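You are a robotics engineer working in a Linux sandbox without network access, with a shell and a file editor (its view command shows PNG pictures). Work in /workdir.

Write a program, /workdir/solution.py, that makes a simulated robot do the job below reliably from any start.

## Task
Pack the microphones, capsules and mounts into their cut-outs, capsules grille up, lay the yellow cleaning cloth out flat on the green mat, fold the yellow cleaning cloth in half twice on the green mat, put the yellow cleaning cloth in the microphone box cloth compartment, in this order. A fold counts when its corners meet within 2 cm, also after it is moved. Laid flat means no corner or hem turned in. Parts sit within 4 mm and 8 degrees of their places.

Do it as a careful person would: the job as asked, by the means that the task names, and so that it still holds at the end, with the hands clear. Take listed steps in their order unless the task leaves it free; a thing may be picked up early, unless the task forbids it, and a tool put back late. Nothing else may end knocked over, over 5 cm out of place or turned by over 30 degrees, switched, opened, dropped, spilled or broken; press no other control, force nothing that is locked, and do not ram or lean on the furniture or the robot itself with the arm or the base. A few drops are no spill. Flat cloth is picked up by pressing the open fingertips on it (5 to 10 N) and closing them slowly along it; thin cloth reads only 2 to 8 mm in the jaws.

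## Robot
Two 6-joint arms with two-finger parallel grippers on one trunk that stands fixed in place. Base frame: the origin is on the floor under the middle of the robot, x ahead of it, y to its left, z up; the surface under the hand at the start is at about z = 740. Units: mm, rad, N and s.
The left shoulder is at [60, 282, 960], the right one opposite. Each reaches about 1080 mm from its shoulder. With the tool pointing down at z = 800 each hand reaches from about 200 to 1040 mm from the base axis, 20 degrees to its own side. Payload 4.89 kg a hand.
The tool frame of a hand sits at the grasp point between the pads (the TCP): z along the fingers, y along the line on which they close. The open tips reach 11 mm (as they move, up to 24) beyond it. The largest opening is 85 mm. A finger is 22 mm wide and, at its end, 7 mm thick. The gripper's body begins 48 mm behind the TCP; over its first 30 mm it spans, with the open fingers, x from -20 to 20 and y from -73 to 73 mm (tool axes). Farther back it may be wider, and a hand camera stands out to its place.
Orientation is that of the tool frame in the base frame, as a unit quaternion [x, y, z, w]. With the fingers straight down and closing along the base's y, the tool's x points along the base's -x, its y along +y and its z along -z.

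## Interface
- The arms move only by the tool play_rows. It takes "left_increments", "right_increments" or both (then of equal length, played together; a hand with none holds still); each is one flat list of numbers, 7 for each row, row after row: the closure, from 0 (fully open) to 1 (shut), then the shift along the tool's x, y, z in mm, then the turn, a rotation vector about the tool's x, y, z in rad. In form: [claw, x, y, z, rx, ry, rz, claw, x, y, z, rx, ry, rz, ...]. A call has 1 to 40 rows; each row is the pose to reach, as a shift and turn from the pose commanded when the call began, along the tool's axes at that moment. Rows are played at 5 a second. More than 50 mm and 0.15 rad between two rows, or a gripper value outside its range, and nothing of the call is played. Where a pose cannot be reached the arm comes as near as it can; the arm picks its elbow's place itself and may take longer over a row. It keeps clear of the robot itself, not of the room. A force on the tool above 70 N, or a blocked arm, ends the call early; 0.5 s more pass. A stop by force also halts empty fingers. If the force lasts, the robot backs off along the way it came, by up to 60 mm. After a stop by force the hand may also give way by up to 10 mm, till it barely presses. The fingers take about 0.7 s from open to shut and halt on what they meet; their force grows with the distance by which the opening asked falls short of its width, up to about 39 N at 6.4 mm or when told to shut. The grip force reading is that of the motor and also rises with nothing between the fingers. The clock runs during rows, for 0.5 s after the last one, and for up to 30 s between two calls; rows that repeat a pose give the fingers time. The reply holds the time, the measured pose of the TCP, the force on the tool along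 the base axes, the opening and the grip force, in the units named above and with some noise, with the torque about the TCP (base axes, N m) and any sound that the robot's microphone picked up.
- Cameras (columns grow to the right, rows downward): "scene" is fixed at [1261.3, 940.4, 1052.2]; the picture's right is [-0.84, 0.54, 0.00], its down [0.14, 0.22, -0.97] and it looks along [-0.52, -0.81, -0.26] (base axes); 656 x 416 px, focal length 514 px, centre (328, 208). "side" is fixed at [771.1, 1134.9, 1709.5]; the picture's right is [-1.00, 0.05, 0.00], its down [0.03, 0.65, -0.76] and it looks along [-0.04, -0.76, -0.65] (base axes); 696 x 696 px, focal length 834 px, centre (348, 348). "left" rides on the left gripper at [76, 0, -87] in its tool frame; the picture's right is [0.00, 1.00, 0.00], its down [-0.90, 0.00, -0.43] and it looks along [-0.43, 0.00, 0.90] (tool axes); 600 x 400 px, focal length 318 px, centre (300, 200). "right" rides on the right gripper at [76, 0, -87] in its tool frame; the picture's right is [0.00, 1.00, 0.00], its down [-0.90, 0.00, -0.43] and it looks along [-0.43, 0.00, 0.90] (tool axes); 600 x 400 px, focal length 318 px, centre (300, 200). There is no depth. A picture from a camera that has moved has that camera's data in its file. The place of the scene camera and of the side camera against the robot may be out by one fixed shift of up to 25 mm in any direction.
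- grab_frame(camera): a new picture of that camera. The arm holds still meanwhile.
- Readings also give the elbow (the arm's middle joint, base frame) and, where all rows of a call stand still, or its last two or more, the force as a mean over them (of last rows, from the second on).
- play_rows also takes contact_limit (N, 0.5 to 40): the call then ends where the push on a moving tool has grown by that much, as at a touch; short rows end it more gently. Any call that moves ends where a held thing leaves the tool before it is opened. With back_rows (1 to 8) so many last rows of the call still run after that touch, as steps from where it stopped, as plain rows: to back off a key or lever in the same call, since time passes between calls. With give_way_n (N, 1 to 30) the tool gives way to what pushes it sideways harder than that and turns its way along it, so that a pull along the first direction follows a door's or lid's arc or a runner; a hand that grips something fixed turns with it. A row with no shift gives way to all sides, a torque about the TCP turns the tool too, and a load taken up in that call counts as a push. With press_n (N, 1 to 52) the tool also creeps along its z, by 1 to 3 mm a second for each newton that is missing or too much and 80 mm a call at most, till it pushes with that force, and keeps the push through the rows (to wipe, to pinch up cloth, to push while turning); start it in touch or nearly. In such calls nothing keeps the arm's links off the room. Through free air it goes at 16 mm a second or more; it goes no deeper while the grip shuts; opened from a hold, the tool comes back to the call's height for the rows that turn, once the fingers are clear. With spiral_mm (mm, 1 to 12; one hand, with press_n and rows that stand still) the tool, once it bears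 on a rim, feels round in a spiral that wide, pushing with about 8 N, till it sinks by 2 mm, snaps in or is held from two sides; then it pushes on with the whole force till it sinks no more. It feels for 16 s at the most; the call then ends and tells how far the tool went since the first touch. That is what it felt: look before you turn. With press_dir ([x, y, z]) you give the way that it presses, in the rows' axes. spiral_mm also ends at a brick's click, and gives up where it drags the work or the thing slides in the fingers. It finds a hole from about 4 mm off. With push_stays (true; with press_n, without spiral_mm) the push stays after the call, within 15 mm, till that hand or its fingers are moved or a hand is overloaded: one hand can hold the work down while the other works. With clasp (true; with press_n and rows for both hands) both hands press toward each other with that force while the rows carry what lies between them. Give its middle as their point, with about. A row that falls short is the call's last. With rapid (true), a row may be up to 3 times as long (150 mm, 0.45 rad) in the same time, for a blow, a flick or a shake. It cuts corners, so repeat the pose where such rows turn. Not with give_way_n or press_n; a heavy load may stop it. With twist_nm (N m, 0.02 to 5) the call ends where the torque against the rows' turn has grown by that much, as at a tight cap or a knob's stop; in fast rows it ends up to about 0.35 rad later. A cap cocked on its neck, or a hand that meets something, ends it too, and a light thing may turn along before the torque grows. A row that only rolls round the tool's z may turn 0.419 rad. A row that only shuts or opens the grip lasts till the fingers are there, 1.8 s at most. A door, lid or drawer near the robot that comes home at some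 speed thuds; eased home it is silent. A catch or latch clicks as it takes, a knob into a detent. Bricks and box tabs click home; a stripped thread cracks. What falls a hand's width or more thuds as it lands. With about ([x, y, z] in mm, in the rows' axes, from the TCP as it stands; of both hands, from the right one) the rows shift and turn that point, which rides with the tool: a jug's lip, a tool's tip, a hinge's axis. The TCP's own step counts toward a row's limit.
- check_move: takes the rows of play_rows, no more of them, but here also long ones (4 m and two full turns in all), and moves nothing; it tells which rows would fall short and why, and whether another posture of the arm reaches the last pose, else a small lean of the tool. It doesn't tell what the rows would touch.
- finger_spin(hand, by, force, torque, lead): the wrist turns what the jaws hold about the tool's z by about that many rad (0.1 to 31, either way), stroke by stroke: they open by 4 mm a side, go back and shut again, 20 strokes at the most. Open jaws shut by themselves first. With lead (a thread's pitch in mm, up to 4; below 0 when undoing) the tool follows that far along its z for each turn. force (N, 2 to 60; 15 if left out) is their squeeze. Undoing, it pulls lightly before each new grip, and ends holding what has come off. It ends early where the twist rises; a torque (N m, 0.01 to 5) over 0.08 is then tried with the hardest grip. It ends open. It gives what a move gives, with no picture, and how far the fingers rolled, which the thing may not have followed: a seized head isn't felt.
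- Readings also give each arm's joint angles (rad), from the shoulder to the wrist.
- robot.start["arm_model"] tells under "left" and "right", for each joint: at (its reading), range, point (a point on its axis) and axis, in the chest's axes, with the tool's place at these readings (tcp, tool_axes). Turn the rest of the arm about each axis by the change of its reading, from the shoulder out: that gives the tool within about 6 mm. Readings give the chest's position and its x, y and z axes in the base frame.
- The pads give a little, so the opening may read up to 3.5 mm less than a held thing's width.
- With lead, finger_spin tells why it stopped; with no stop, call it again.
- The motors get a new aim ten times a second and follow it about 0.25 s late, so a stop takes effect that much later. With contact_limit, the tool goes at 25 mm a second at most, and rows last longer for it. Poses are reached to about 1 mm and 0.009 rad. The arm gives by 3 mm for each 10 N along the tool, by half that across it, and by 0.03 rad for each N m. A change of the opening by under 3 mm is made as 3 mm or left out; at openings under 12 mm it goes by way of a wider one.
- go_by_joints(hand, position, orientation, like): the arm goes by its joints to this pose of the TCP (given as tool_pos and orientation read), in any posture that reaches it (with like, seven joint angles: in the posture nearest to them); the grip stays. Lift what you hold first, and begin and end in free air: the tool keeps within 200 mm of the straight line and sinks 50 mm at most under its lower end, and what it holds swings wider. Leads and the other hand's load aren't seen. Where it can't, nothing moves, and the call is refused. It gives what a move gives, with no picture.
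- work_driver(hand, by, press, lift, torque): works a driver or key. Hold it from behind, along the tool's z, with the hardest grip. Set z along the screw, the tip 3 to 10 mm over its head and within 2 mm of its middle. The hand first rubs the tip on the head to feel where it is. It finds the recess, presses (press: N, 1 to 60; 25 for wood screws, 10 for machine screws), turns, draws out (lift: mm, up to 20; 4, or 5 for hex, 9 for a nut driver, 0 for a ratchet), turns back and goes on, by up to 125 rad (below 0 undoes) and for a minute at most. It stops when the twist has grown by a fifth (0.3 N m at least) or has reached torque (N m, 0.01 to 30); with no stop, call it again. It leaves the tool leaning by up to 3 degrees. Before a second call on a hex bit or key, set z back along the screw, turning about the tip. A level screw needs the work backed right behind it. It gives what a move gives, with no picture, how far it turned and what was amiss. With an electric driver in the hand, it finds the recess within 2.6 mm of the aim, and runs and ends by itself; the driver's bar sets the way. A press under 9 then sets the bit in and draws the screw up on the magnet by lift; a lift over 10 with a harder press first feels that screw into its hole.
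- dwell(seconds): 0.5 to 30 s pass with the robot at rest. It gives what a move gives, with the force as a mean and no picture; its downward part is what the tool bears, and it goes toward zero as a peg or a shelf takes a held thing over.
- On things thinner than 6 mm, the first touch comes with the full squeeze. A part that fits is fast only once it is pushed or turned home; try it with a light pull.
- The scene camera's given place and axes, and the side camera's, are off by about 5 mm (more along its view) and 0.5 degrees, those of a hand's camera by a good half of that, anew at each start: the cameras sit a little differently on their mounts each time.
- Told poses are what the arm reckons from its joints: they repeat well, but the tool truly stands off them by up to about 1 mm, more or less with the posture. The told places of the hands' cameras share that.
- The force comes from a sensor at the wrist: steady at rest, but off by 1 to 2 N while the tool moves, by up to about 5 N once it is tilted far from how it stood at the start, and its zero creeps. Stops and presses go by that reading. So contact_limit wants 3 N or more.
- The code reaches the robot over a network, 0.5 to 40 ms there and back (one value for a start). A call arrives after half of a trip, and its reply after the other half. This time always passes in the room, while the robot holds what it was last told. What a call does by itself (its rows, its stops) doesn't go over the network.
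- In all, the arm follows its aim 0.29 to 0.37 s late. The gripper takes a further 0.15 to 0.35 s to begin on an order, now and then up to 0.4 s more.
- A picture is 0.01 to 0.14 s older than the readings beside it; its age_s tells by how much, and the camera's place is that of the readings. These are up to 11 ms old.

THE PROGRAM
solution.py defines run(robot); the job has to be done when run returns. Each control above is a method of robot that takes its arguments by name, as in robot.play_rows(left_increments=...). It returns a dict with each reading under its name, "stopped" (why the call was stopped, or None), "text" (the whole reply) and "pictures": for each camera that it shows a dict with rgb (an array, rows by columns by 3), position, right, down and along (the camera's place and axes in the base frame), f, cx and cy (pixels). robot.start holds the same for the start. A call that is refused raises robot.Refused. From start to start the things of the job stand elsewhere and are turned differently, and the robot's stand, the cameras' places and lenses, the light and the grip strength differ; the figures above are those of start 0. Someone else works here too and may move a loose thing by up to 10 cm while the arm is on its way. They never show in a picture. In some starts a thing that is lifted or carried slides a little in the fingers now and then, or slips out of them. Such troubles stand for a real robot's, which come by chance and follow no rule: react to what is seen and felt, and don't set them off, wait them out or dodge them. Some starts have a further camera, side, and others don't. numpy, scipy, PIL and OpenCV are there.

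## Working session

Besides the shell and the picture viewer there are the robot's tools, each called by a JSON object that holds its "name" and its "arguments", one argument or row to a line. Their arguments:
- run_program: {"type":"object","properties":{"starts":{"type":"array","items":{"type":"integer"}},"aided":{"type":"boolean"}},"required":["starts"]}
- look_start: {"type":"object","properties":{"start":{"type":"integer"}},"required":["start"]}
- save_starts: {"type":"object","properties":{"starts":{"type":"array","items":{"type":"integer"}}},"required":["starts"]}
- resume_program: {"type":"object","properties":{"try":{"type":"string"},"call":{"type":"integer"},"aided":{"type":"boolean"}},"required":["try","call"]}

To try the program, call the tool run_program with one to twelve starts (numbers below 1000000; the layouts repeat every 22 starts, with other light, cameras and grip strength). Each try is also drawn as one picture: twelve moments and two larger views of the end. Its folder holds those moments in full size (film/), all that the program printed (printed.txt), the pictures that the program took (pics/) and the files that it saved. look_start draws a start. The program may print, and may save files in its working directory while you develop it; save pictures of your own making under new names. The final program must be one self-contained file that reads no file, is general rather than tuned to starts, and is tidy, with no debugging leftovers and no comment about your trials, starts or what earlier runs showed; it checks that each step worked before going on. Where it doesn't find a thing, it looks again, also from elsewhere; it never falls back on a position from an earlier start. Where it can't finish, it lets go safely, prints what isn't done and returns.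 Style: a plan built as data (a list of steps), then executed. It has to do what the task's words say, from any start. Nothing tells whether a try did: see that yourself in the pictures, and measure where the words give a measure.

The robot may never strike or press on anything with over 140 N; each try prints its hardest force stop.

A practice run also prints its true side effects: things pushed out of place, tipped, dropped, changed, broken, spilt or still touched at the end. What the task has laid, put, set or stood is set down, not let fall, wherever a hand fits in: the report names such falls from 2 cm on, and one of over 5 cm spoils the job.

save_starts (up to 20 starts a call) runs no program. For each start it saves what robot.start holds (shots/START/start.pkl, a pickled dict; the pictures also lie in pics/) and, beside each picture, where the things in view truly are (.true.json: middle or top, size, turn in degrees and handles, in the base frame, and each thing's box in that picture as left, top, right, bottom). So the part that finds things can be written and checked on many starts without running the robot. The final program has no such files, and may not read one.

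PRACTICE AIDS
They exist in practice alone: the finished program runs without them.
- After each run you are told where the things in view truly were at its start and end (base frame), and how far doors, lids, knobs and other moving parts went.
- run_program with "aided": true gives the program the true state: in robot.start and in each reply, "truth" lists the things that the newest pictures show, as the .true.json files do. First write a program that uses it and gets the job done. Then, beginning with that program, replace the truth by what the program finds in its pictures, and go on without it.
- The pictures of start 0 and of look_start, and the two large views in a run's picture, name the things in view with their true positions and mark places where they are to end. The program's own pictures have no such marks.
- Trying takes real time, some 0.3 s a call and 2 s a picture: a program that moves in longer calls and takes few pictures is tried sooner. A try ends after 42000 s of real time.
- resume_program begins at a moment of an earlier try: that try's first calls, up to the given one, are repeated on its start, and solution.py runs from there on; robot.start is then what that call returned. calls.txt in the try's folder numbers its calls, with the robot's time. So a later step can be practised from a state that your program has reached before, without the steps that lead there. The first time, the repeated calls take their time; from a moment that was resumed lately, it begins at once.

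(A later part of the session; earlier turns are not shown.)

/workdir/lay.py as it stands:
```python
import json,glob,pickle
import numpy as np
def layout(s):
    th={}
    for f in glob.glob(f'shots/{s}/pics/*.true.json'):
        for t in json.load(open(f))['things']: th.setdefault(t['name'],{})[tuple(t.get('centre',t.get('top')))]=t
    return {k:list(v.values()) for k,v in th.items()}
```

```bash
        free = [hand for hand in HANDS if hand != holder]
        rig.move(**{hand: [(None, None, max(self.arms[hand].opening, 30.0))] for hand in free})
        rig.move(**{hand: [(at(self.arms[hand].tip, max(self.arms[hand].tip[2], TABLE + 90)),)] for hand in free})
        if holder:
            arm, other = self.arms[holder], self.arms[other_than(holder)]
            rig.move(**{other.name: [(other.tip + 80 * unit(at(other.tip - arm.tip, 0)),), scene.rest_pose(other.name)]})
            end = scene.on_mat(self.front() + 60, RIGHT_HEM + 45, LAYER + 4)
            course = [self.low(holder, point, arm.axes) for point in descent(end, -self.mat_axis(), 280, 20)]
            rig.move(step=35, **{holder: [(at(arm.tip, TABLE + 380),)] + course})
            rig.move(**{holder: [(None, None, 30.0)]})
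            rig.move(**{holder: [(arm.tip + UP * 70,)]})
            scene.cloth = scene.on_mat(0, -120)
E
cat > fin/h_flatten.py <<'E'


# ---------------------------------------------------------------- laying the cloth flat

PINCH_WIDTH = 32.0
MOST_SPREADS = 60                 # over the whole job


def holds_at(corner, wish):
    """Pinches with both fingertips on this tip of the outline; best is a closing line turned by `wish` from its middle."""
    half, holds = np.clip(corner.angle / 2, 0.55, 0.95), []
    normals = np.array([heading(angle_of(corner.out) + sign * (np.pi / 2 - half)) for sign in (1, -1)])
    for swing in np.radians([-45, -22, 0, 22, 45]):
        line = angle_of(corner.out) + swing
        insets = (PINCH_WIDTH / 2 + 7) * abs(normals @ heading(line)) + 11 * abs(normals @ heading(line + np.pi / 2)) + 3
        spot = corner.point[:2] - np.linalg.solve(normals[:, :2], insets)
        holds.append(Hold(at(spot, TABLE), line, PINCH_WIDTH, 0.6 * abs(swing - wish)))
    return sorted(holds, key=lambda hold: hold.cost)


def inset(corner, hold, twist):
    """From the tip to the finger that stays, when both are turned so far."""
    return turn(UP * twist) @ at(hold.spot - hold.width / 2 * heading(hold.line) - corner.point, 0)


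class Flattener(ClothHands):
    """Hangs the cloth from two corners and draws it down on the mat, again and again till it lies flat."""

    def __init__(self, scene):
        super().__init__(scene)
        self.random = np.random.default_rng(0)
        self.areas = []           # the share of the cloth that lay open, before each move
        self.laid = []            # where the held tips were let go, and how sure it was that they are corners
        self.trail = None         # the way in which the cloth trailed behind the hands
        self.turned = True        # whether the last move turned the cloth

    def flatten(self):
        while len(self.areas) < MOST_SPREADS:
            outline = self.scene.see_cloth()
            if self.lies_flat(outline):
                self.laid, self.trail = [], None
                return
            self.areas.append(area_of(outline) / SIDE ** 2)
            moves = self.finishing_moves(outline) + self.opening_moves(outline)
            self.laid, self.trail = [], None
            if not any(move() for _, move in sorted(moves, key=lambda entry: -entry[0])[:40]):
                self.fetch(outline)
        raise Halt("the cloth does not come to lie flat")

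    def lies_flat(self, outline):
        """Whether the outline is the full square with all its corners, on the mat and placed for folding."""
        if area_of(outline) < 0.99 * SIDE ** 2:
            return False
        square = quadrangle(outline, self.scene.mat)
        points = within(self.scene.mat, [corner.point for corner in square])[:, :2]
        return (all(SIDE - 9 < corner.lengths[0] < SIDE + 20 and abs(corner.angle - np.pi / 2) < 0.09 and corner.gap < 9.5 for corner in square)
                and (abs(points) < np.add(MAT_HALF, 6)).all() and abs(points[:2, 1] - RIGHT_HEM).max() < 28)

    def finishing_moves(self, outline):
        """For a cloth that is nearly open: spreads by one of its sides that comb out the worse corners, as (worth, move)."""
        if self.areas[-1] < 0.85:
            return []
        square = quadrangle(outline, self.scene.mat)
        near_right, far_right, far_left, near_left = (
            corner._replace(point=corner.point - max(corner.gap - 5, 0) * corner.out) for corner in square)
        flaws = [max(corner.gap - 8, 0) for corner in square]
        keep = self.turned and flaws[0] >= flaws[2] + 0.3 * flaws[1]
        flip = len(self.areas) % 6 == 0 and min(self.areas[-5:]) > 0.85
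        sides = [(7 + 4 * keep, far_left, far_right, 1), (9, far_right, near_right, 1), (8, near_right, far_right, -1),
                 (6 + 6 * flip, near_left, near_right, 1)]
        return [(worth, partial(self.spread, left, right, sense)) for worth, left, right, sense in sides
                if abs(np.linalg.norm(left.point - right.point) - SIDE) < 60]

    def sureness(self, corner, outline):
        """From 0 to 1: how sure it is that this tip is a corner: by its looks, now or when it was taken, or as it hung lowest."""
        signs = [trueness(corner)] + [0.7 * was for point, was in self.laid if np.linalg.norm((point - corner.point)[:2]) < 30]
        if self.trail is not None and corner.angle < 2.6:
            signs.append(0.45 * np.exp(-(((outline - corner.point) @ self.trail).max() / 50) ** 2))
        return max(signs)

    def opening_moves(self, outline):
        """Draws by one tip and spreads by two, as (worth, move); worth most are sure corners with a straight hem between them."""
        corners, moves = corners_of(outline), []
        stuck = len(self.areas) % 4 == 0 and max(self.areas[-4:]) < 0.6
        for corner in corners:
            sure = self.sureness(corner, outline)
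            moves.append((sure - 0.3 + 2 * stuck + 0.2 * self.random.random(), partial(self.draw, corner)))
            ahead = np.roll(outline, -np.linalg.norm(outline - corner.point, axis=1).argmin(), 0)
            for sense, path in ((-1, ahead[::-1]), (1, ahead)):
                for other in corners * (sense < 0) + [edge_point(path, 200.0, sense)]:
                    chord = other.point - corner.point
                    edge = path[:np.linalg.norm(path - other.point, axis=1).argmin() + 1]
                    length, inward = np.linalg.norm(chord), sense * np.cross(UP, unit(chord))
                    if not 130 < length < SIDE + 20 or np.mean((outline - corner.point) @ inward > 0) < 0.6:
                        continue
                    straight = np.exp(-(abs((edge - corner.point) @ inward).max() / 14) ** 2)
                    again = sum(np.linalg.norm((point - tip.point)[:2]) < 50 for point, _ in self.laid for tip in (corner, other)) > 1
                    worth = (sure + self.sureness(other, outline) + 0.3 * length / SIDE - 1.5 * again + 0.2 * self.random.random()
                             + 0.4 * straight * (length / SIDE + (length > SIDE - 30)))
                    first, second = (corner, other)[::sense]
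                    moves += [(worth, partial(self.spread, first, second, -1)), (worth + 0.05, partial(self.spread, second, first, 1))]
        return moves

    def fetch(self, outline):
        """Takes the cloth wherever a hand can, and draws it down on the mat."""
        inner = np.float32(outline[::4, :2])
        spots = [at(spot, TABLE) for spot in itertools.product(*map(np.arange, inner.min(0), inner.max(0), (12, 12)))
                 if cv2.pointPolygonTest(inner, tuple(map(float, spot)), True) > 16]
        for hand, arm in self.arms.items():
            for spot in sorted(spots, key=lambda spot: np.linalg.norm(spot - arm.base) + 40 * self.random.random()):
                over = {hand: [spot + UP * 120]}
                grips = self.plan({hand: [Hold(spot, arm.bearing(spot) + np.pi / 2, 44.0)]}, 0.0, over)
                if grips:
                    log("FETCH", hand, within(self.scene.mat, spot)[:2])
                    if self.pinch(grips, 2, 0.0) and self.carry(grips, over, 25.0):
                        self.set_down()
                    return
        raise Halt("the cloth is out of reach")

    def draw(self, corner):
        """Draws the cloth out by this tip to the mat's right side, where both hands reach it; False if it can't be taken."""
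        scene = self.scene
        goal, way = scene.on_mat(self.front() + 230, RIGHT_HEM - 12, LAYER + 1), heading(scene.mat[2] - 1.25)
        along = at(goal - corner.point, 0)
        dragged = np.linalg.norm(along) > 80 and unit(along) @ corner.out > 0.2 and unit(along) @ way > 0.4
        holds, twist = holds_at(corner, 0.0), wrap(angle_of(way) - angle_of(corner.out))

        def courses(hold):
            end = goal + inset(corner, hold, twist)
            if dragged:
                return {"left": [hold.spot + 0.25 * (end - hold.spot) + UP * 45, end - way * 30 + UP * 24, end]}
            return {"left": [at((hold.spot + scene.on_mat(-60, 0)) / 2, TABLE + 390)] + descent(end, way, 340, 25)}

        grips = self.plan({"left": holds}, twist, courses(holds[0]))
        if grips is None:
            return False
        log("DRAW", within(scene.mat, corner.point)[:2].round().tolist(), round(trueness(corner), 2), dragged)
        if self.pinch(grips) and self.carry(grips, courses(grips["left"].hold), 35.0):
            self.unpinch(grips)
            scene.cloth, self.laid, self.trail = (goal + scene.on_mat(-60, 150)) / 2, [(goal, trueness(corner))], -way
        self.turned = True
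        return True

    def spread(self, left, right, sense):
        """Hangs the cloth from these two tips, stretches it and draws it down flat; False if the hands can't take them.

        With sense -1 it is drawn toward the robot, with +1 away from it, over the table's edge, which combs it out.
        """
        scene, corners = self.scene, {"left": left, "right": right}
        way, aside, front = sense * self.mat_axis(), self.mat_axis(1), self.front()
        twist = wrap(angle_of(aside) - angle_of(left.point - right.point))

        def courses(holds, span):
            insets = {hand: inset(corners[hand], holds[hand], twist) for hand in HANDS}
            back = {hand: np.clip(-way @ insets[hand], 10, 45) for hand in HANDS}
            y = RIGHT_HEM + np.clip(aside @ insets["right"], 25, 45)
            ends = {hand: scene.on_mat(front + SIDE / 2 + sense * (SIDE / 2 - back[hand]), y + span * (hand == "left"), LAYER + 1)
                    for hand in HANDS}
            length = SIDE - np.mean(list(back.values()))
            if sense > 0 and front < FRONT_EDGE + 70:
                edge = front + length - FRONT_EDGE
                combing = [(edge - 120, length + 65), (edge + 40, length + 65), (edge + 40, 150), (edge - 25, 40), (30, 24), (0, 0)]
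                return {hand: [end - way * short + UP * up for short, up in combing] for hand, end in ends.items()}
            run_up = self.run_up(ends, way, length)
            return {hand: [end - way * 200 + UP * (length + 65)] + descent(end, way, length, run_up) for hand, end in ends.items()}

        holds = {"left": holds_at(left, sense * np.pi / 4), "right": holds_at(right, -sense * np.pi / 4)}
        span = np.clip(np.linalg.norm(left.point - right.point) - 90, 120, SIDE - 105)
        grips = self.plan(holds, twist, courses({hand: own[0] for hand, own in holds.items()}, span))
        if grips is None:
            return False
        log("SPREAD", sense, round(np.degrees(twist)), [(within(scene.mat, c.point)[:2].round().tolist(), round(trueness(c), 2), round(np.degrees(wrap(grips[h].hold.line - angle_of(c.out))))) for h, c in corners.items()])
        holds, self.turned = {hand: grip.hold for hand, grip in grips.items()}, abs(twist) > 0.6
        if not (self.pinch(grips) and self.hoist(grips, {hand: own[0] for hand, own in courses(holds, span).items()}, 100.0, 35.0)):
            return True
        self.rig.move(step=4, options={"contact_limit": 3}, left=[(courses(holds, SIDE - 45)["left"][0],)])
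        for arm in self.arms.values():
            arm.sync(self.rig.reply)
        taut = courses(holds, aside @ (self.arms["left"].tip - self.arms["right"].tip) - 4)
        log("WIDTH", round(aside @ (self.arms["left"].tip - self.arms["right"].tip)), [self.rig.read(hand, "opening") for hand in HANDS])
        if not all(map(self.holds, HANDS)):
            self.set_down()
        elif self.carry(grips, {hand: own[1:] for hand, own in taut.items()}, 30.0):
            self.unpinch(grips)
            self.laid = [(taut[hand][-1] - inset(corners[hand], holds[hand], twist), trueness(corners[hand])) for hand in HANDS]
            scene.cloth, self.trail = scene.on_mat(front + SIDE / 2, RIGHT_HEM + SIDE / 2), -way
        return True
E
cat > fin/i_fold.py <<'E'


# ---------------------------------------------------------------- folding and stowing

ONE_FOLD, TWO_FOLDS = 1.2, 2.35   # the least opening of fingers that hold a ridge of one layer, and of two
HALF = 150.0                      # the width of the halved cloth, with its rounded crease


class Folder(ClothHands):
    """Folds the cloth by pinching up its middle line, so that both halves hang down together, and laying it on its side."""

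    def measured(self, length, width, height, level):
        """The cloth's corners, near right first, once it is seen to have this size along and across the mat."""
        square = quadrangle(self.scene.see_cloth(height, level, np.pi / 2 * (length > width + 50)), self.scene.mat)
        excess = np.array([corner.lengths[0] for corner in square]) - [length, width, length, width]
        log("MEASURED", excess, [round(corner.gap, 1) for corner in square])
        if excess.max() > 14 or excess.min() < -14 or max(corner.gap for corner in square) > 16:
            raise Halt("the cloth's sides and corners do not meet as they should")
        return [corner.point for corner in square]

    def drape(self, right, left, hold, inset, middle, way, length, run_up=None):
        """Grips near both ends of a line on the cloth, and the courses that lay this line down round the middle, leading this way."""
        along, start = unit(left - right), (left + right) / 2
        line = angle_of(along) + np.pi / 2
        twist = wrap(angle_of(way) - line)
        inward = {"left": -along, "right": along}
        spots = {"left": left - along * inset, "right": right + along * inset}

        def courses(tips):
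            ends = {hand: middle + turn(UP * twist) @ at(tip - start - 1.5 * inward[hand], 0) for hand, tip in tips.items()}
            return {hand: descent(end, way, length, run_up or self.run_up(ends, way, length)) for hand, end in ends.items()}

        holds = {hand: [hold._replace(spot=spot, line=line, lean=inward[hand] * hold.lean)] for hand, spot in spots.items()}
        grips = self.plan(holds, twist, courses(spots))
        log("DRAPE", grips is not None, round(np.degrees(twist)))
        return grips, grips and courses({hand: grip.tip for hand, grip in grips.items()})

    def halving(self, corners, hold, inset, middle, way, layers):
        """The drape that brings the cloth's near side to its far side."""
        near_right, far_right, far_left, near_left = corners
        length = np.linalg.norm(far_right + far_left - near_right - near_left) / 4 - 19 - layers
        middle = middle + UP * (2 * layers * LAYER + 0.7)
        grips, courses = self.drape((near_right + far_right) / 2, (near_left + far_left) / 2, hold, inset, middle, way, length)
        if grips is None:
            raise Halt("the hands can't reach the line of the fold")
        self.scene.cloth = middle - 60 * way
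        return grips, courses

    def hang(self, grips, courses, spare):
        """Lifts the pinched cloth till it hangs free, and brings it to over the start of the courses."""
        goals = {hand: course[0] + UP * spare for hand, course in courses.items()}
        return self.hoist(grips, goals, goals["left"][2] - TABLE, 28.0)

    def fold_once(self):
        scene = self.scene
        corners = [corner.point for corner in quadrangle(scene.last_outline, scene.mat)]
        middle = scene.on_mat(max(self.front() + 150, -20), RIGHT_HEM + 11)
        grips, courses = self.halving(corners, Hold(None, None, 40.0, lean=0.0), 17.0, middle, self.mat_axis(-1), 1)
        if not (self.pinch(grips, 1, 0.0, ONE_FOLD) and self.hang(grips, courses, 15) and self.carry(grips, courses, 25.0)):
            raise Halt("the hands lost the cloth")
        self.sweep(grips, {hand: course[-1] for hand, course in courses.items()}, 36.0)
        self.corners = self.measured(2 * HALF, HALF, 360.0, 2.5)

    def fold_again(self):
        way, middle = -self.mat_axis(), self.scene.on_mat(-70, RIGHT_HEM + 72)
        grips, courses = self.halving(self.corners, Hold(None, None, 44.0, lean=0.16), 10.0, middle, way, 2)
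        if not (self.pinch_strip(grips) and self.hang(grips, courses, 15) and self.lay_on_side(grips, courses, way)):
            raise Halt("the hands lost a layer of the cloth")
        self.corners = self.measured(HALF, HALF, 300.0, 5.0)

    def pinch_strip(self, grips):
        """Takes both layers of the halved cloth at both ends of its middle line.

        At the crease the right hand's pinch brings up both; at the open side a pinch would take the top one alone.
        So the right hand raises the two layers as a tent, and the left one takes that by its faces.
        """
        rig, width = self.rig, grips["left"].hold.width
        if not rig.move(**self.approach(grips, 2)):
            for stage in ([1.0] * 5, [1.0, 0.86, 0.73], [0.73, 0.59, 0.45], [0.45, 0.32, 0.18, 0.18]):
                openings = {"left": 24 + (width - 24) * np.array(stage), "right": width * np.array(stage)}
                rig.play({hand: [(self.arms[hand].tip, grip.axes, opening) for opening in openings[hand]]
                          for hand, grip in grips.items()}, press_n=7, push_stays=True)
            rig.move(left=[(None, None, 24.0)], right=[(None, None, 0.0)])
            if rig.read("right", "grip_force") < FIRM:
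                self.shut(["right"])
            left, right = (self.arms[hand].tip for hand in HANDS)
            rig.move(step=8, left=[(left + UP * 7,), (left + UP * 18, None, width)], right=[(right + UP * 7,), (right + UP * 40,)])
            if self.holds("right", TWO_FOLDS) and self.take_by_faces("left", width):
                return self.follow({hand: [(at(self.arms[hand].tip, TABLE + 85),)] for hand in HANDS}, 20.0)
        log("STRIP failed", [(rig.read(hand, "opening"), rig.read(hand, "grip_force")) for hand in HANDS])
        self.set_down()
        return False

    def take_by_faces(self, hand, width):
        """Shuts the open fingers on a standing ridge of two layers: lower if they miss one, higher if it braces itself."""
        arm = self.arms[hand]
        for _ in range(3):
            closing = np.linspace(width, GATHERED, 6)[1:]
            self.rig.move(**{hand: [(arm.tip + UP * 0.3 * count, None, opening) for count, opening in enumerate(closing)]})
            self.shut([hand])
            held = self.rig.read(hand, "opening")
            log("FACES", held, self.rig.read(hand, "grip_force"), "right", self.rig.read("right", "opening"))
            if TWO_FOLDS < held < 5.0:
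                return True
            self.rig.move(**{hand: [(None, None, width)]})
            self.rig.move(**{hand: [(arm.tip + UP * (3.0 if held > 5.0 else -6.0),)]})
        return False

    def lay_on_side(self, grips, courses, way):
        """Draws the hanging cloth down while the hands tip over with it, so that its layers are not bent and shifted."""
        tips = {"left": 0.85, "right": 0.6}
        ways = {hand: [self.low(hand, point + UP * spare, tilted(grips[hand].last_axes, way, share * tips[hand]))
                       for point, share, spare in zip(course, (0.0, 0.6, 1.0, 1.0), (0, 0, 0, 5))] for hand, course in courses.items()}
        if not self.follow(ways, 25.0):
            return False
        log("LAID", [self.rig.read(hand, "opening") for hand in HANDS])
        clear = {hand: arm.tip - 24 * arm.axes[:, 2] for hand, arm in self.arms.items()}
        self.rig.move(step=8, **{hand: [(None, None, 16.0), (point,), (point + UP * 30,)] for hand, point in clear.items()})
        self.rig.move(**{hand: [(point + UP * 90, grips[hand].last_axes)] for hand, point in clear.items()})
        return True

    def stow(self):
        """Takes the folded cloth by its second crease, one finger on it and one before it, and draws it into the compartment."""
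        scene, bite, hold = self.scene, 24.0, Hold(None, None, 40.0, lean=0.16, tilt=0.15)
        scene.inspect()
        near_right, far_right, far_left, near_left = self.measured(HALF, HALF, 300.0, 5.0)
        length = np.linalg.norm(far_right + far_left - near_right - near_left) / 2 - bite
        out = np.cross(UP, unit(near_left - near_right))
        right, left = (corner - out * (bite - hold.width / 2) for corner in (near_right, near_left))
        ways = [heading(scene.box[2] + quarter * np.pi / 2) for quarter in range(4)]
        costs = [abs(wrap(angle_of(way) - angle_of(out) - 0.7)) + more for way, more in zip(ways, (0.0, 0.9, 0.0, 0.6))]
        for way in np.array(ways)[np.argsort(costs)]:
            middle = placed(scene.box, [0, COMPARTMENT, FLOOR + 4 * LAYER + 0.7]) + way * (length - bite) / 2
            grips, courses = self.drape(right, left, hold, 15.0, middle, way, length + 2, 85)
            if grips:
                break
        else:
            raise Halt("the hands can't bring the cloth to the box")
        if not (self.pinch(grips, 4, 1.0, TWO_FOLDS) and self.hang(grips, courses, 45) and self.carry(grips, courses, 25.0)):
            raise Halt("the hands lost a layer of the cloth")
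        self.sweep(grips, {hand: course[-1] for hand, course in courses.items()}, 30.0)
        scene.cloth = middle
        self.check_stowed()

    def check_stowed(self):
        """Looks whether the cloth lies within the compartment and is still as small as it was folded."""
        for attempt in range(3):
            picture = self.scene.inspect(attempt)
            compartment = compartment_of(self.scene.box)
            outline, whole = yellow_area(picture, compartment, height=FLOOR + 5)
            if outline is not None and whole:
                size = cv2.minAreaRect(np.float32(outline[:, :2]))[1]
                log("STOWED", np.array(size), round(clearance(outline, compartment, COMPARTMENT_HALF).max(), 1))
                if clearance(outline, compartment, COMPARTMENT_HALF).max() < 4 and max(size) < HALF + 22:
                    return
        raise Halt("the cloth does not lie folded in its compartment")
E
cat > fin/j_plan.py <<'E'


# ---------------------------------------------------------------- the plan

MOST_FAILURES = 14
Step = namedtuple("Step", "name action back_to", defaults=[None])       # after a failure, work goes on at `back_to` or here


def make_plan(scene, packer, flattener, folder):
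    packing = [Step(f"pack {kind} {number}", partial(packer.pack, kind, index))
               for kind in ("microphone", "capsule", "mount") for number, index in ((1, 1), (2, 0))]
    flatten = "lay the cloth out flat"
    return [
        Step("find the box", scene.locate_box),
        *packing,
        Step("check the packed parts", packer.check, packing[0].name),
        Step("find the mat", scene.locate_mat),
        Step("slide the box off the mat", packer.park_box),
        Step(flatten, flattener.flatten),
        Step("fold the cloth in half", folder.fold_once, flatten),
        Step("fold it in half again", folder.fold_again, flatten),
        Step("put it in its compartment", folder.stow, flatten),
    ]


def execute(plan, failures, recover):
    """Does the steps in their order, going back where one fails; returns those that are left undone."""
    names, index = [step.name for step in plan], 0
    for _ in range(MOST_FAILURES):
        try:
            while index < len(plan):
                log("STEP", plan[index].name)
                plan[index].action()
                index += 1
            break
        except failures as reason:
            print(f"{names[index]}: {reason}")
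            log("FAILED", names[index], reason)
            index = names.index(plan[index].back_to or names[index])
            recover()
    return names[index:]


def run(robot):
    scene = Scene(robot)
    packer, flattener, folder = Packer(scene), Flattener(scene), Folder(scene)

    def let_go():
        if scene.mat is None:
            for hand in HANDS:
                packer.let_go(hand, max(scene.arms[hand].opening, 36.0))
        else:
            folder.set_down()

    tidying = [Step("slide the box back", packer.return_box),
               Step("clear the hands", lambda: scene.go("left", *scene.rest_pose("left")))]
    undone = [name for plan in (make_plan(scene, packer, flattener, folder), tidying)
              for name in execute(plan, (Halt, robot.Refused), let_go)]
    print("Not done: " + "; ".join(undone) if undone else "All steps are done.")
E
python3 - <<'E'
def sub(f,a,b):
    s=open(f).read(); assert s.count(a)>=1,(f,a); open(f,'w').write(s.replace(a,b))
k='/workdir/fin/c_kit.py'
sub(k,"DIVIDER, COMPARTMENT = -40.5, 63.0            # along the box's y\n","DIVIDER, COMPARTMENT = -40.5, 63.0            # along the box's y\nCOMPARTMENT_HALF = (119.0, 101.0)\n")
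sub(k,'def box_outline():','''def compartment_of(box):
    return np.r_[placed(box, [0, COMPARTMENT, 0])[:2], box[2]]


def box_outline():''')
g='/workdir/fin/g_hands.py'
sub(g,'''        compartment = np.r_[placed(box, [0, COMPARTMENT, 0])[:2], box[2]]
''','')
sub(g,'clearance(spot, compartment, COMPARTMENT_HALF)','clearance(spot, compartment_of(box), COMPARTMENT_HALF)')
e='/workdir/fin/e_scene.py'
sub(e,"self.box = self.mat = self.cloth = None","self.box = self.mat = self.cloth = self.last_outline = None")
sub(e,"""< 120:
                return outline""","""< 120:
                self.last_outline = outline
                return outline""")
i='/workdir/fin/i_fold.py'
sub(i,'''    def measured(self''','''    corners = None            # of the cloth as it was last measured

    def measured(self''')
E
cat > fin/dev.py <<'E'


import pickle, time, traceback
np.set_printoptions(precision=1, suppress=True, linewidth=200, legacy='1.25')
_LOG = open("log.txt", "w")
def log(*a):
    print(*a, file=_LOG, flush=True)
E
sed -n '/^class DevRobot/,$p' src/dev.py >> fin/dev.py; cat >> fin/dev.py <<'E'
WALL = [1e9]
def truth(scene):
    T=scene.rig.robot.thing('yellow cleaning cloth')
    return (within(scene.mat,np.array(T[0]['own_corners'],float)),T[0]['lies_open'],T[0]['top_z']-740) if T else (np.zeros((4,3)),0,0)
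def stage(scene,name,outline=None):
    c,o,z=truth(scene)
    d=dict(name=name,pic=scene.rig.robot.n,t=scene.rig.robot.t,true=c.round().tolist(),open=o,top=z,spread=float(np.linalg.norm(c[:,None,:2]-c[:,:2],axis=2).max().round()),spread3=float(np.linalg.norm(c[:,None]-c,axis=2).max().round()))
    if outline is not None:
        q=quadrangle(outline,scene.mat); d.update(area=round(area_of(outline)/292**2,3),quad=[within(scene.mat,k.point)[:2].round().tolist() for k in q],gaps=[round(k.gap,1) for k in q])
    log('STAGE',d)
_see=Scene.see_cloth
def see(scene,height=540.,*a):
    if height>500 and scene.rig.robot.t>WALL[0]: raise KeyboardInterrupt
    o=_see(scene,height,*a); stage(scene,{540:'look',360:'fold1',300:'fold2'}[int(height)],o); return o
Scene.see_cloth=see
_cs=Folder.check_stowed
def cs(f):
    try: _cs(f)
    finally: stage(f.scene,'stowed')
Folder.check_stowed=cs
_run=run
def main(robot): _run(robot)
def run(robot):
    try: main(DevRobot(robot))
    except KeyboardInterrupt: print('out of time')
    except Exception as e: log(traceback.format_exc()); print('EXC',repr(e)[:100])
E
cat > build.sh <<'E'
#!/bin/bash
cd /workdir; mode=$1; shift
if [ $mode = final ]; then cat fin/[a-j]_*.py | grep -vE '^\s*log\(' > solution.py; else cat fin/[a-j]_*.py fin/dev.py "$@" > solution.py; fi
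python3 -c "import ast;ast.parse(open('/workdir/solution.py').read())"
E
chmod +x build.sh; ./build.sh final; wc solution.py; python3 -m pyflakes solution.py 2>&1 | head; awk 'length>140' solution.py | wc -l
```

```text
 1682 11297 91439 solution.py
python3.13: No module named pyflakes
1
```

```bash
cd /workdir; sed -i "s#glob.glob(f'shots#glob.glob(f'/workdir/shots#" lay.py; sed -i 's/Pool(8)/Pool(2)/' fake6.py; OMP_NUM_THREADS=1 timeout 570 python3 fake6.py 2>&1 | grep -v 'All steps'
```

```text
0 t=268 cpu=11 parking [ -55.  -422.1] [ 76.5 -42.4 -63.6   0. ]; DRAW; S-1 -36; S1 90; S1 0; S1 88; D 90; D 0; D -4
1 t=279 cpu=9 parking [ 121.5 -366.4] [109.9 -53.  -53.1 -10. ]; DRAW; S-1 -36; S1 90; S1 0; S1 88; D 90; D 0; D 91
2 t=281 cpu=9 parking [ 116.3 -362.7] [ 266.4  -74.3 -116.7  -20. ]; DRAW; S-1 -36; S1 90; S1 0; S1 88; D 90; D 0; D 93
3 t=284 cpu=11 parking [ -14.5 -383. ] [ 219.  -190.9   42.3    0. ]; DRAW; S-1 -36; S1 90; S1 0; S1 88; D 90; D 0; D 98
4 t=275 cpu=9 parking [  24.1 -366.7] [161.6 -74.2 -74.2  10. ]; DRAW; S-1 -36; S1 90; S1 0; S1 88; D 90; D 0; D 92
5 t=1815 cpu=84 parking [ -62.5 -355.8] [ 856.9 -190.9   63.7  -20. ]; DRAW; S-1 -36; S-1 -90; S1 0; S-1 -92; DRAPE False 90; FAILED fold the cloth in half the hands can't reach the line of the fold; S1 -90; S1 -90; S1 -90; S1 -90; S1 -90; S1 -90; DRAW; S-1 90; S1 -90; S1 -90; DRAW; S-1 90; S1 -90; S1 -90; DRAW; S-1 90; S1 -90; S1 -90; DRAW; S-1 90; S1 -90; S1 -90; DRAW; S-1 90; S1 -90; S1 -90; DRAW; S-1 90; S1 -90; S1 -90; DRAW; S-1 90; S1 -90; S1 -90; DRAW; S-1 90; S1 -90; S1 -90; DRAW; S-1 90; S1 -90; S1 -90; DRAW; S-1 90; S1 -90; S1 -90; DRAW; S-1 90; S1 -90; S1 -90; DRAW; S-1 90; S1 -90; S1 -90; DRAW; FA
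6 t=274 cpu=9 parking [ -24.1 -362. ] [ 195.1 -106.  -106.1   10. ]; DRAW; S-1 -36; S1 90; S1 0; S1 88; D 90; D 0; D 90
7 t=272 cpu=9 parking [   9.2 -359.6] [ 406.9  -84.8 -106.1   60. ]; DRAW; S-1 -36; S1 90; S1 0; S1 88; D 90; D 0; D 91
8 t=274 cpu=10 parking [  86.5 -365.7] [135.8 -74.2 -31.8 -10. ]; DRAW; S-1 -36; S1 90; S1 0; S1 88; D 90; D 0; D 92
9 t=278 cpu=12 parking [  85.2 -365.1] [265.8 -63.6 -63.7 -50. ]; DRAW; S-1 -36; S1 90; S1 0; S1 88; D 90; D 0; D 91
10 t=280 cpu=16 parking [  25.8 -369.7] [ 301.9 -159.1  -31.9   40. ]; DRAW; S-1 -36; S1 90; S1 0; S1 88; D 90; D 0; D 92
11 t=282 cpu=9 parking [   6.5 -377.4] [ 353.3 -159.1  -10.7  -40. ]; DRAW; S-1 -36; S1 90; S1 0; S1 88; D 90; D 0; D 97
12 t=276 cpu=10 parking [ -46.3 -419.3] [ 272.4 -159.1  -53.1   30. ]; DRAW; S-1 -36; S1 90; S1 0; S1 88; D 90; D 0; D -5
13 t=277 cpu=11 parking [ 120.3 -365.1] [ 76.2  -0.  -42.4   0. ]; DRAW; S-1 -36; S1 90; S1 0; S1 88; D 90; D 0; D 93
14 t=271 cpu=10 parking [  21.3 -346.9] [503.9 -74.3 -74.2  60. ]; DRAW; S-1 -36; S1 90; S1 0; S1 88; D 90; D 0; D 89
15 t=273 cpu=6 parking [  92.9 -368. ] [215.7   0.  -90.   30. ]; S-1 0; S1 144; S1 90; S1 0; S1 88; D 90; D 0; D 93; MEET -41 3; MEET -29 3; MEET -39 3; FAILED slide the box back the left hand is held up on its way; MEET -41 3; MEET -29 3; MEET -39 3; FAILED slide the box back the left hand is held up on its way; MEET -41 3; MEET -29 3; MEET -39 3; FAILED slide the box back the left hand is held up on its way; MEET -41 3; MEET -29 3; MEET -39 3; FAILED slide the box back the left hand is held up on its way; MEET -41 3; MEET -29 3; MEET -39 3; FAILED slide the box back the left hand is held up on its way; ME
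16 t=276 cpu=12 parking [ -14.4 -380.9] [ 181.8 -127.3  -21.3   10. ]; DRAW; S-1 -36; S1 90; S1 0; S1 88; D 90; D 0; D 97
17 t=271 cpu=9 parking [ -45.6 -430.7] [ 227.  -137.9 -180.3    0. ]; DRAW; S-1 -36; S1 90; S1 0; S1 88; D 90; D 0; D -5
18 t=277 cpu=11 parking [ 129.1 -355.7] [152.2 -21.2   0.    0. ]; DRAW; S-1 -36; S1 90; S1 0; S1 88; D 90; D 0; D 88
19 t=286 cpu=8 parking [  53.5 -372.2] [425.3 -95.5 -53.  -60. ]; FETCH left; S-1 -36; S1 90; S1 0; S1 88; D 90; D 0; D 97
20 t=271 cpu=10 parking [ 117.4 -362.5] [105.4 -21.2 -42.4  10. ]; DRAW; S-1 -36; S1 90; S1 0; S1 88; D 90; D 0; D 91
21 t=276 cpu=8 parking [ -13.  -381.6] [ 302.9 -137.9  -31.9   40. ]; DRAW; S-1 -36; S1 90; S1 0; S1 88; D 90; D 0; D 97
fold the cloth in half: the hands can't reach the line of the fold
lay the cloth out flat: the cloth does not come to lie flat
lay the cloth out flat: the cloth does not come to lie flat
lay the cloth out flat: the cloth does not come to lie flat
lay the cloth out flat: the cloth does not come to lie flat
lay the cloth out flat: the cloth does not come to lie flat
lay the cloth out flat: the cloth does not come to lie flat
lay the cloth out flat: the cloth does not come to lie flat
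lay the cloth out flat: the cloth does not come to lie flat
lay the cloth out flat: the cloth does not come to lie flat
lay the cloth out flat: the cloth does not come to lie flat
lay the cloth out flat: the cloth does not come to lie flat
lay the cloth out flat: the cloth does not come to lie flat
lay the cloth out flat: the cloth does not come to lie flat
Not done: lay the cloth out flat; fold the cloth in half; fold it in half again; put it in its compartment
slide the box back: the left hand is held up on its way
slide the box back: the left hand is held up on its way
slide the box back: the left hand is held up on its way
slide the box back: the left hand is held up on its way
slide the box back: the left hand is held up on its way
slide the box back: the left hand is held up on its way
slide the box back: the left hand is held up on its way
slide the box back: the left hand is held up on its way
slide the box back: the left hand is held up on its way
slide the box back: the left hand is held up on its way
slide the box back: the left hand is held up on its way
slide the box back: the left hand is held up on its way
slide the box back: the left hand is held up on its way
slide the box back: the left hand is held up on its way
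Not done: slide the box back; clear the hands
```

```bash
cd /workdir; ls; wc -l fin/*.py; cat build.sh
```

```text
build.sh
cyc.py
dv.py
exp1.py
exp10.py
exp11.py
exp12.py
exp13.py
exp14.py
exp15.py
exp16.py
exp17.py
exp18.py
exp19.py
exp2.py
exp20.py
exp21.py
exp22.py
exp3.py
exp4.py
exp5.py
exp6.py
exp7.py
exp8.py
exp9.py
exph.py
exphead.py
fake.py
fake2.py
fake3.py
fake4.py
fake5.py
fake6.py
fin
lastpics.py
lay.py
mk.sh
mont.py
pics
reach.py
runs
shots
show.py
solution.py
src
st.py
start0
t1.py
t10.py
t11.py
t12.py
t13.py
t14.py
t15.py
t16.py
t17.py
t18.py
t19.py
t2.py
t20.py
t21.py
t3.py
t4.py
t5.py
t6.py
t7.py
t8.py
t9.py
tools_summary.py
v
var.sh
  231 fin/a_motion.py
  189 fin/b_vision.py
  143 fin/c_kit.py
  127 fin/d_cloth.py
   57 fin/dev.py
  158 fin/e_scene.py
  243 fin/f_pack.py
  213 fin/g_hands.py
  187 fin/h_flatten.py
  158 fin/i_fold.py
   59 fin/j_plan.py
 1765 total
#!/bin/bash
cd /workdir; mode=$1; shift
if [ $mode = final ]; then cat fin/[a-j]_*.py | grep -vE '^\s*log\(' > solution.py; else cat fin/[a-j]_*.py fin/dev.py "$@" > solution.py; fi
python3 -c "import ast;ast.parse(open('/workdir/solution.py').read())"
```

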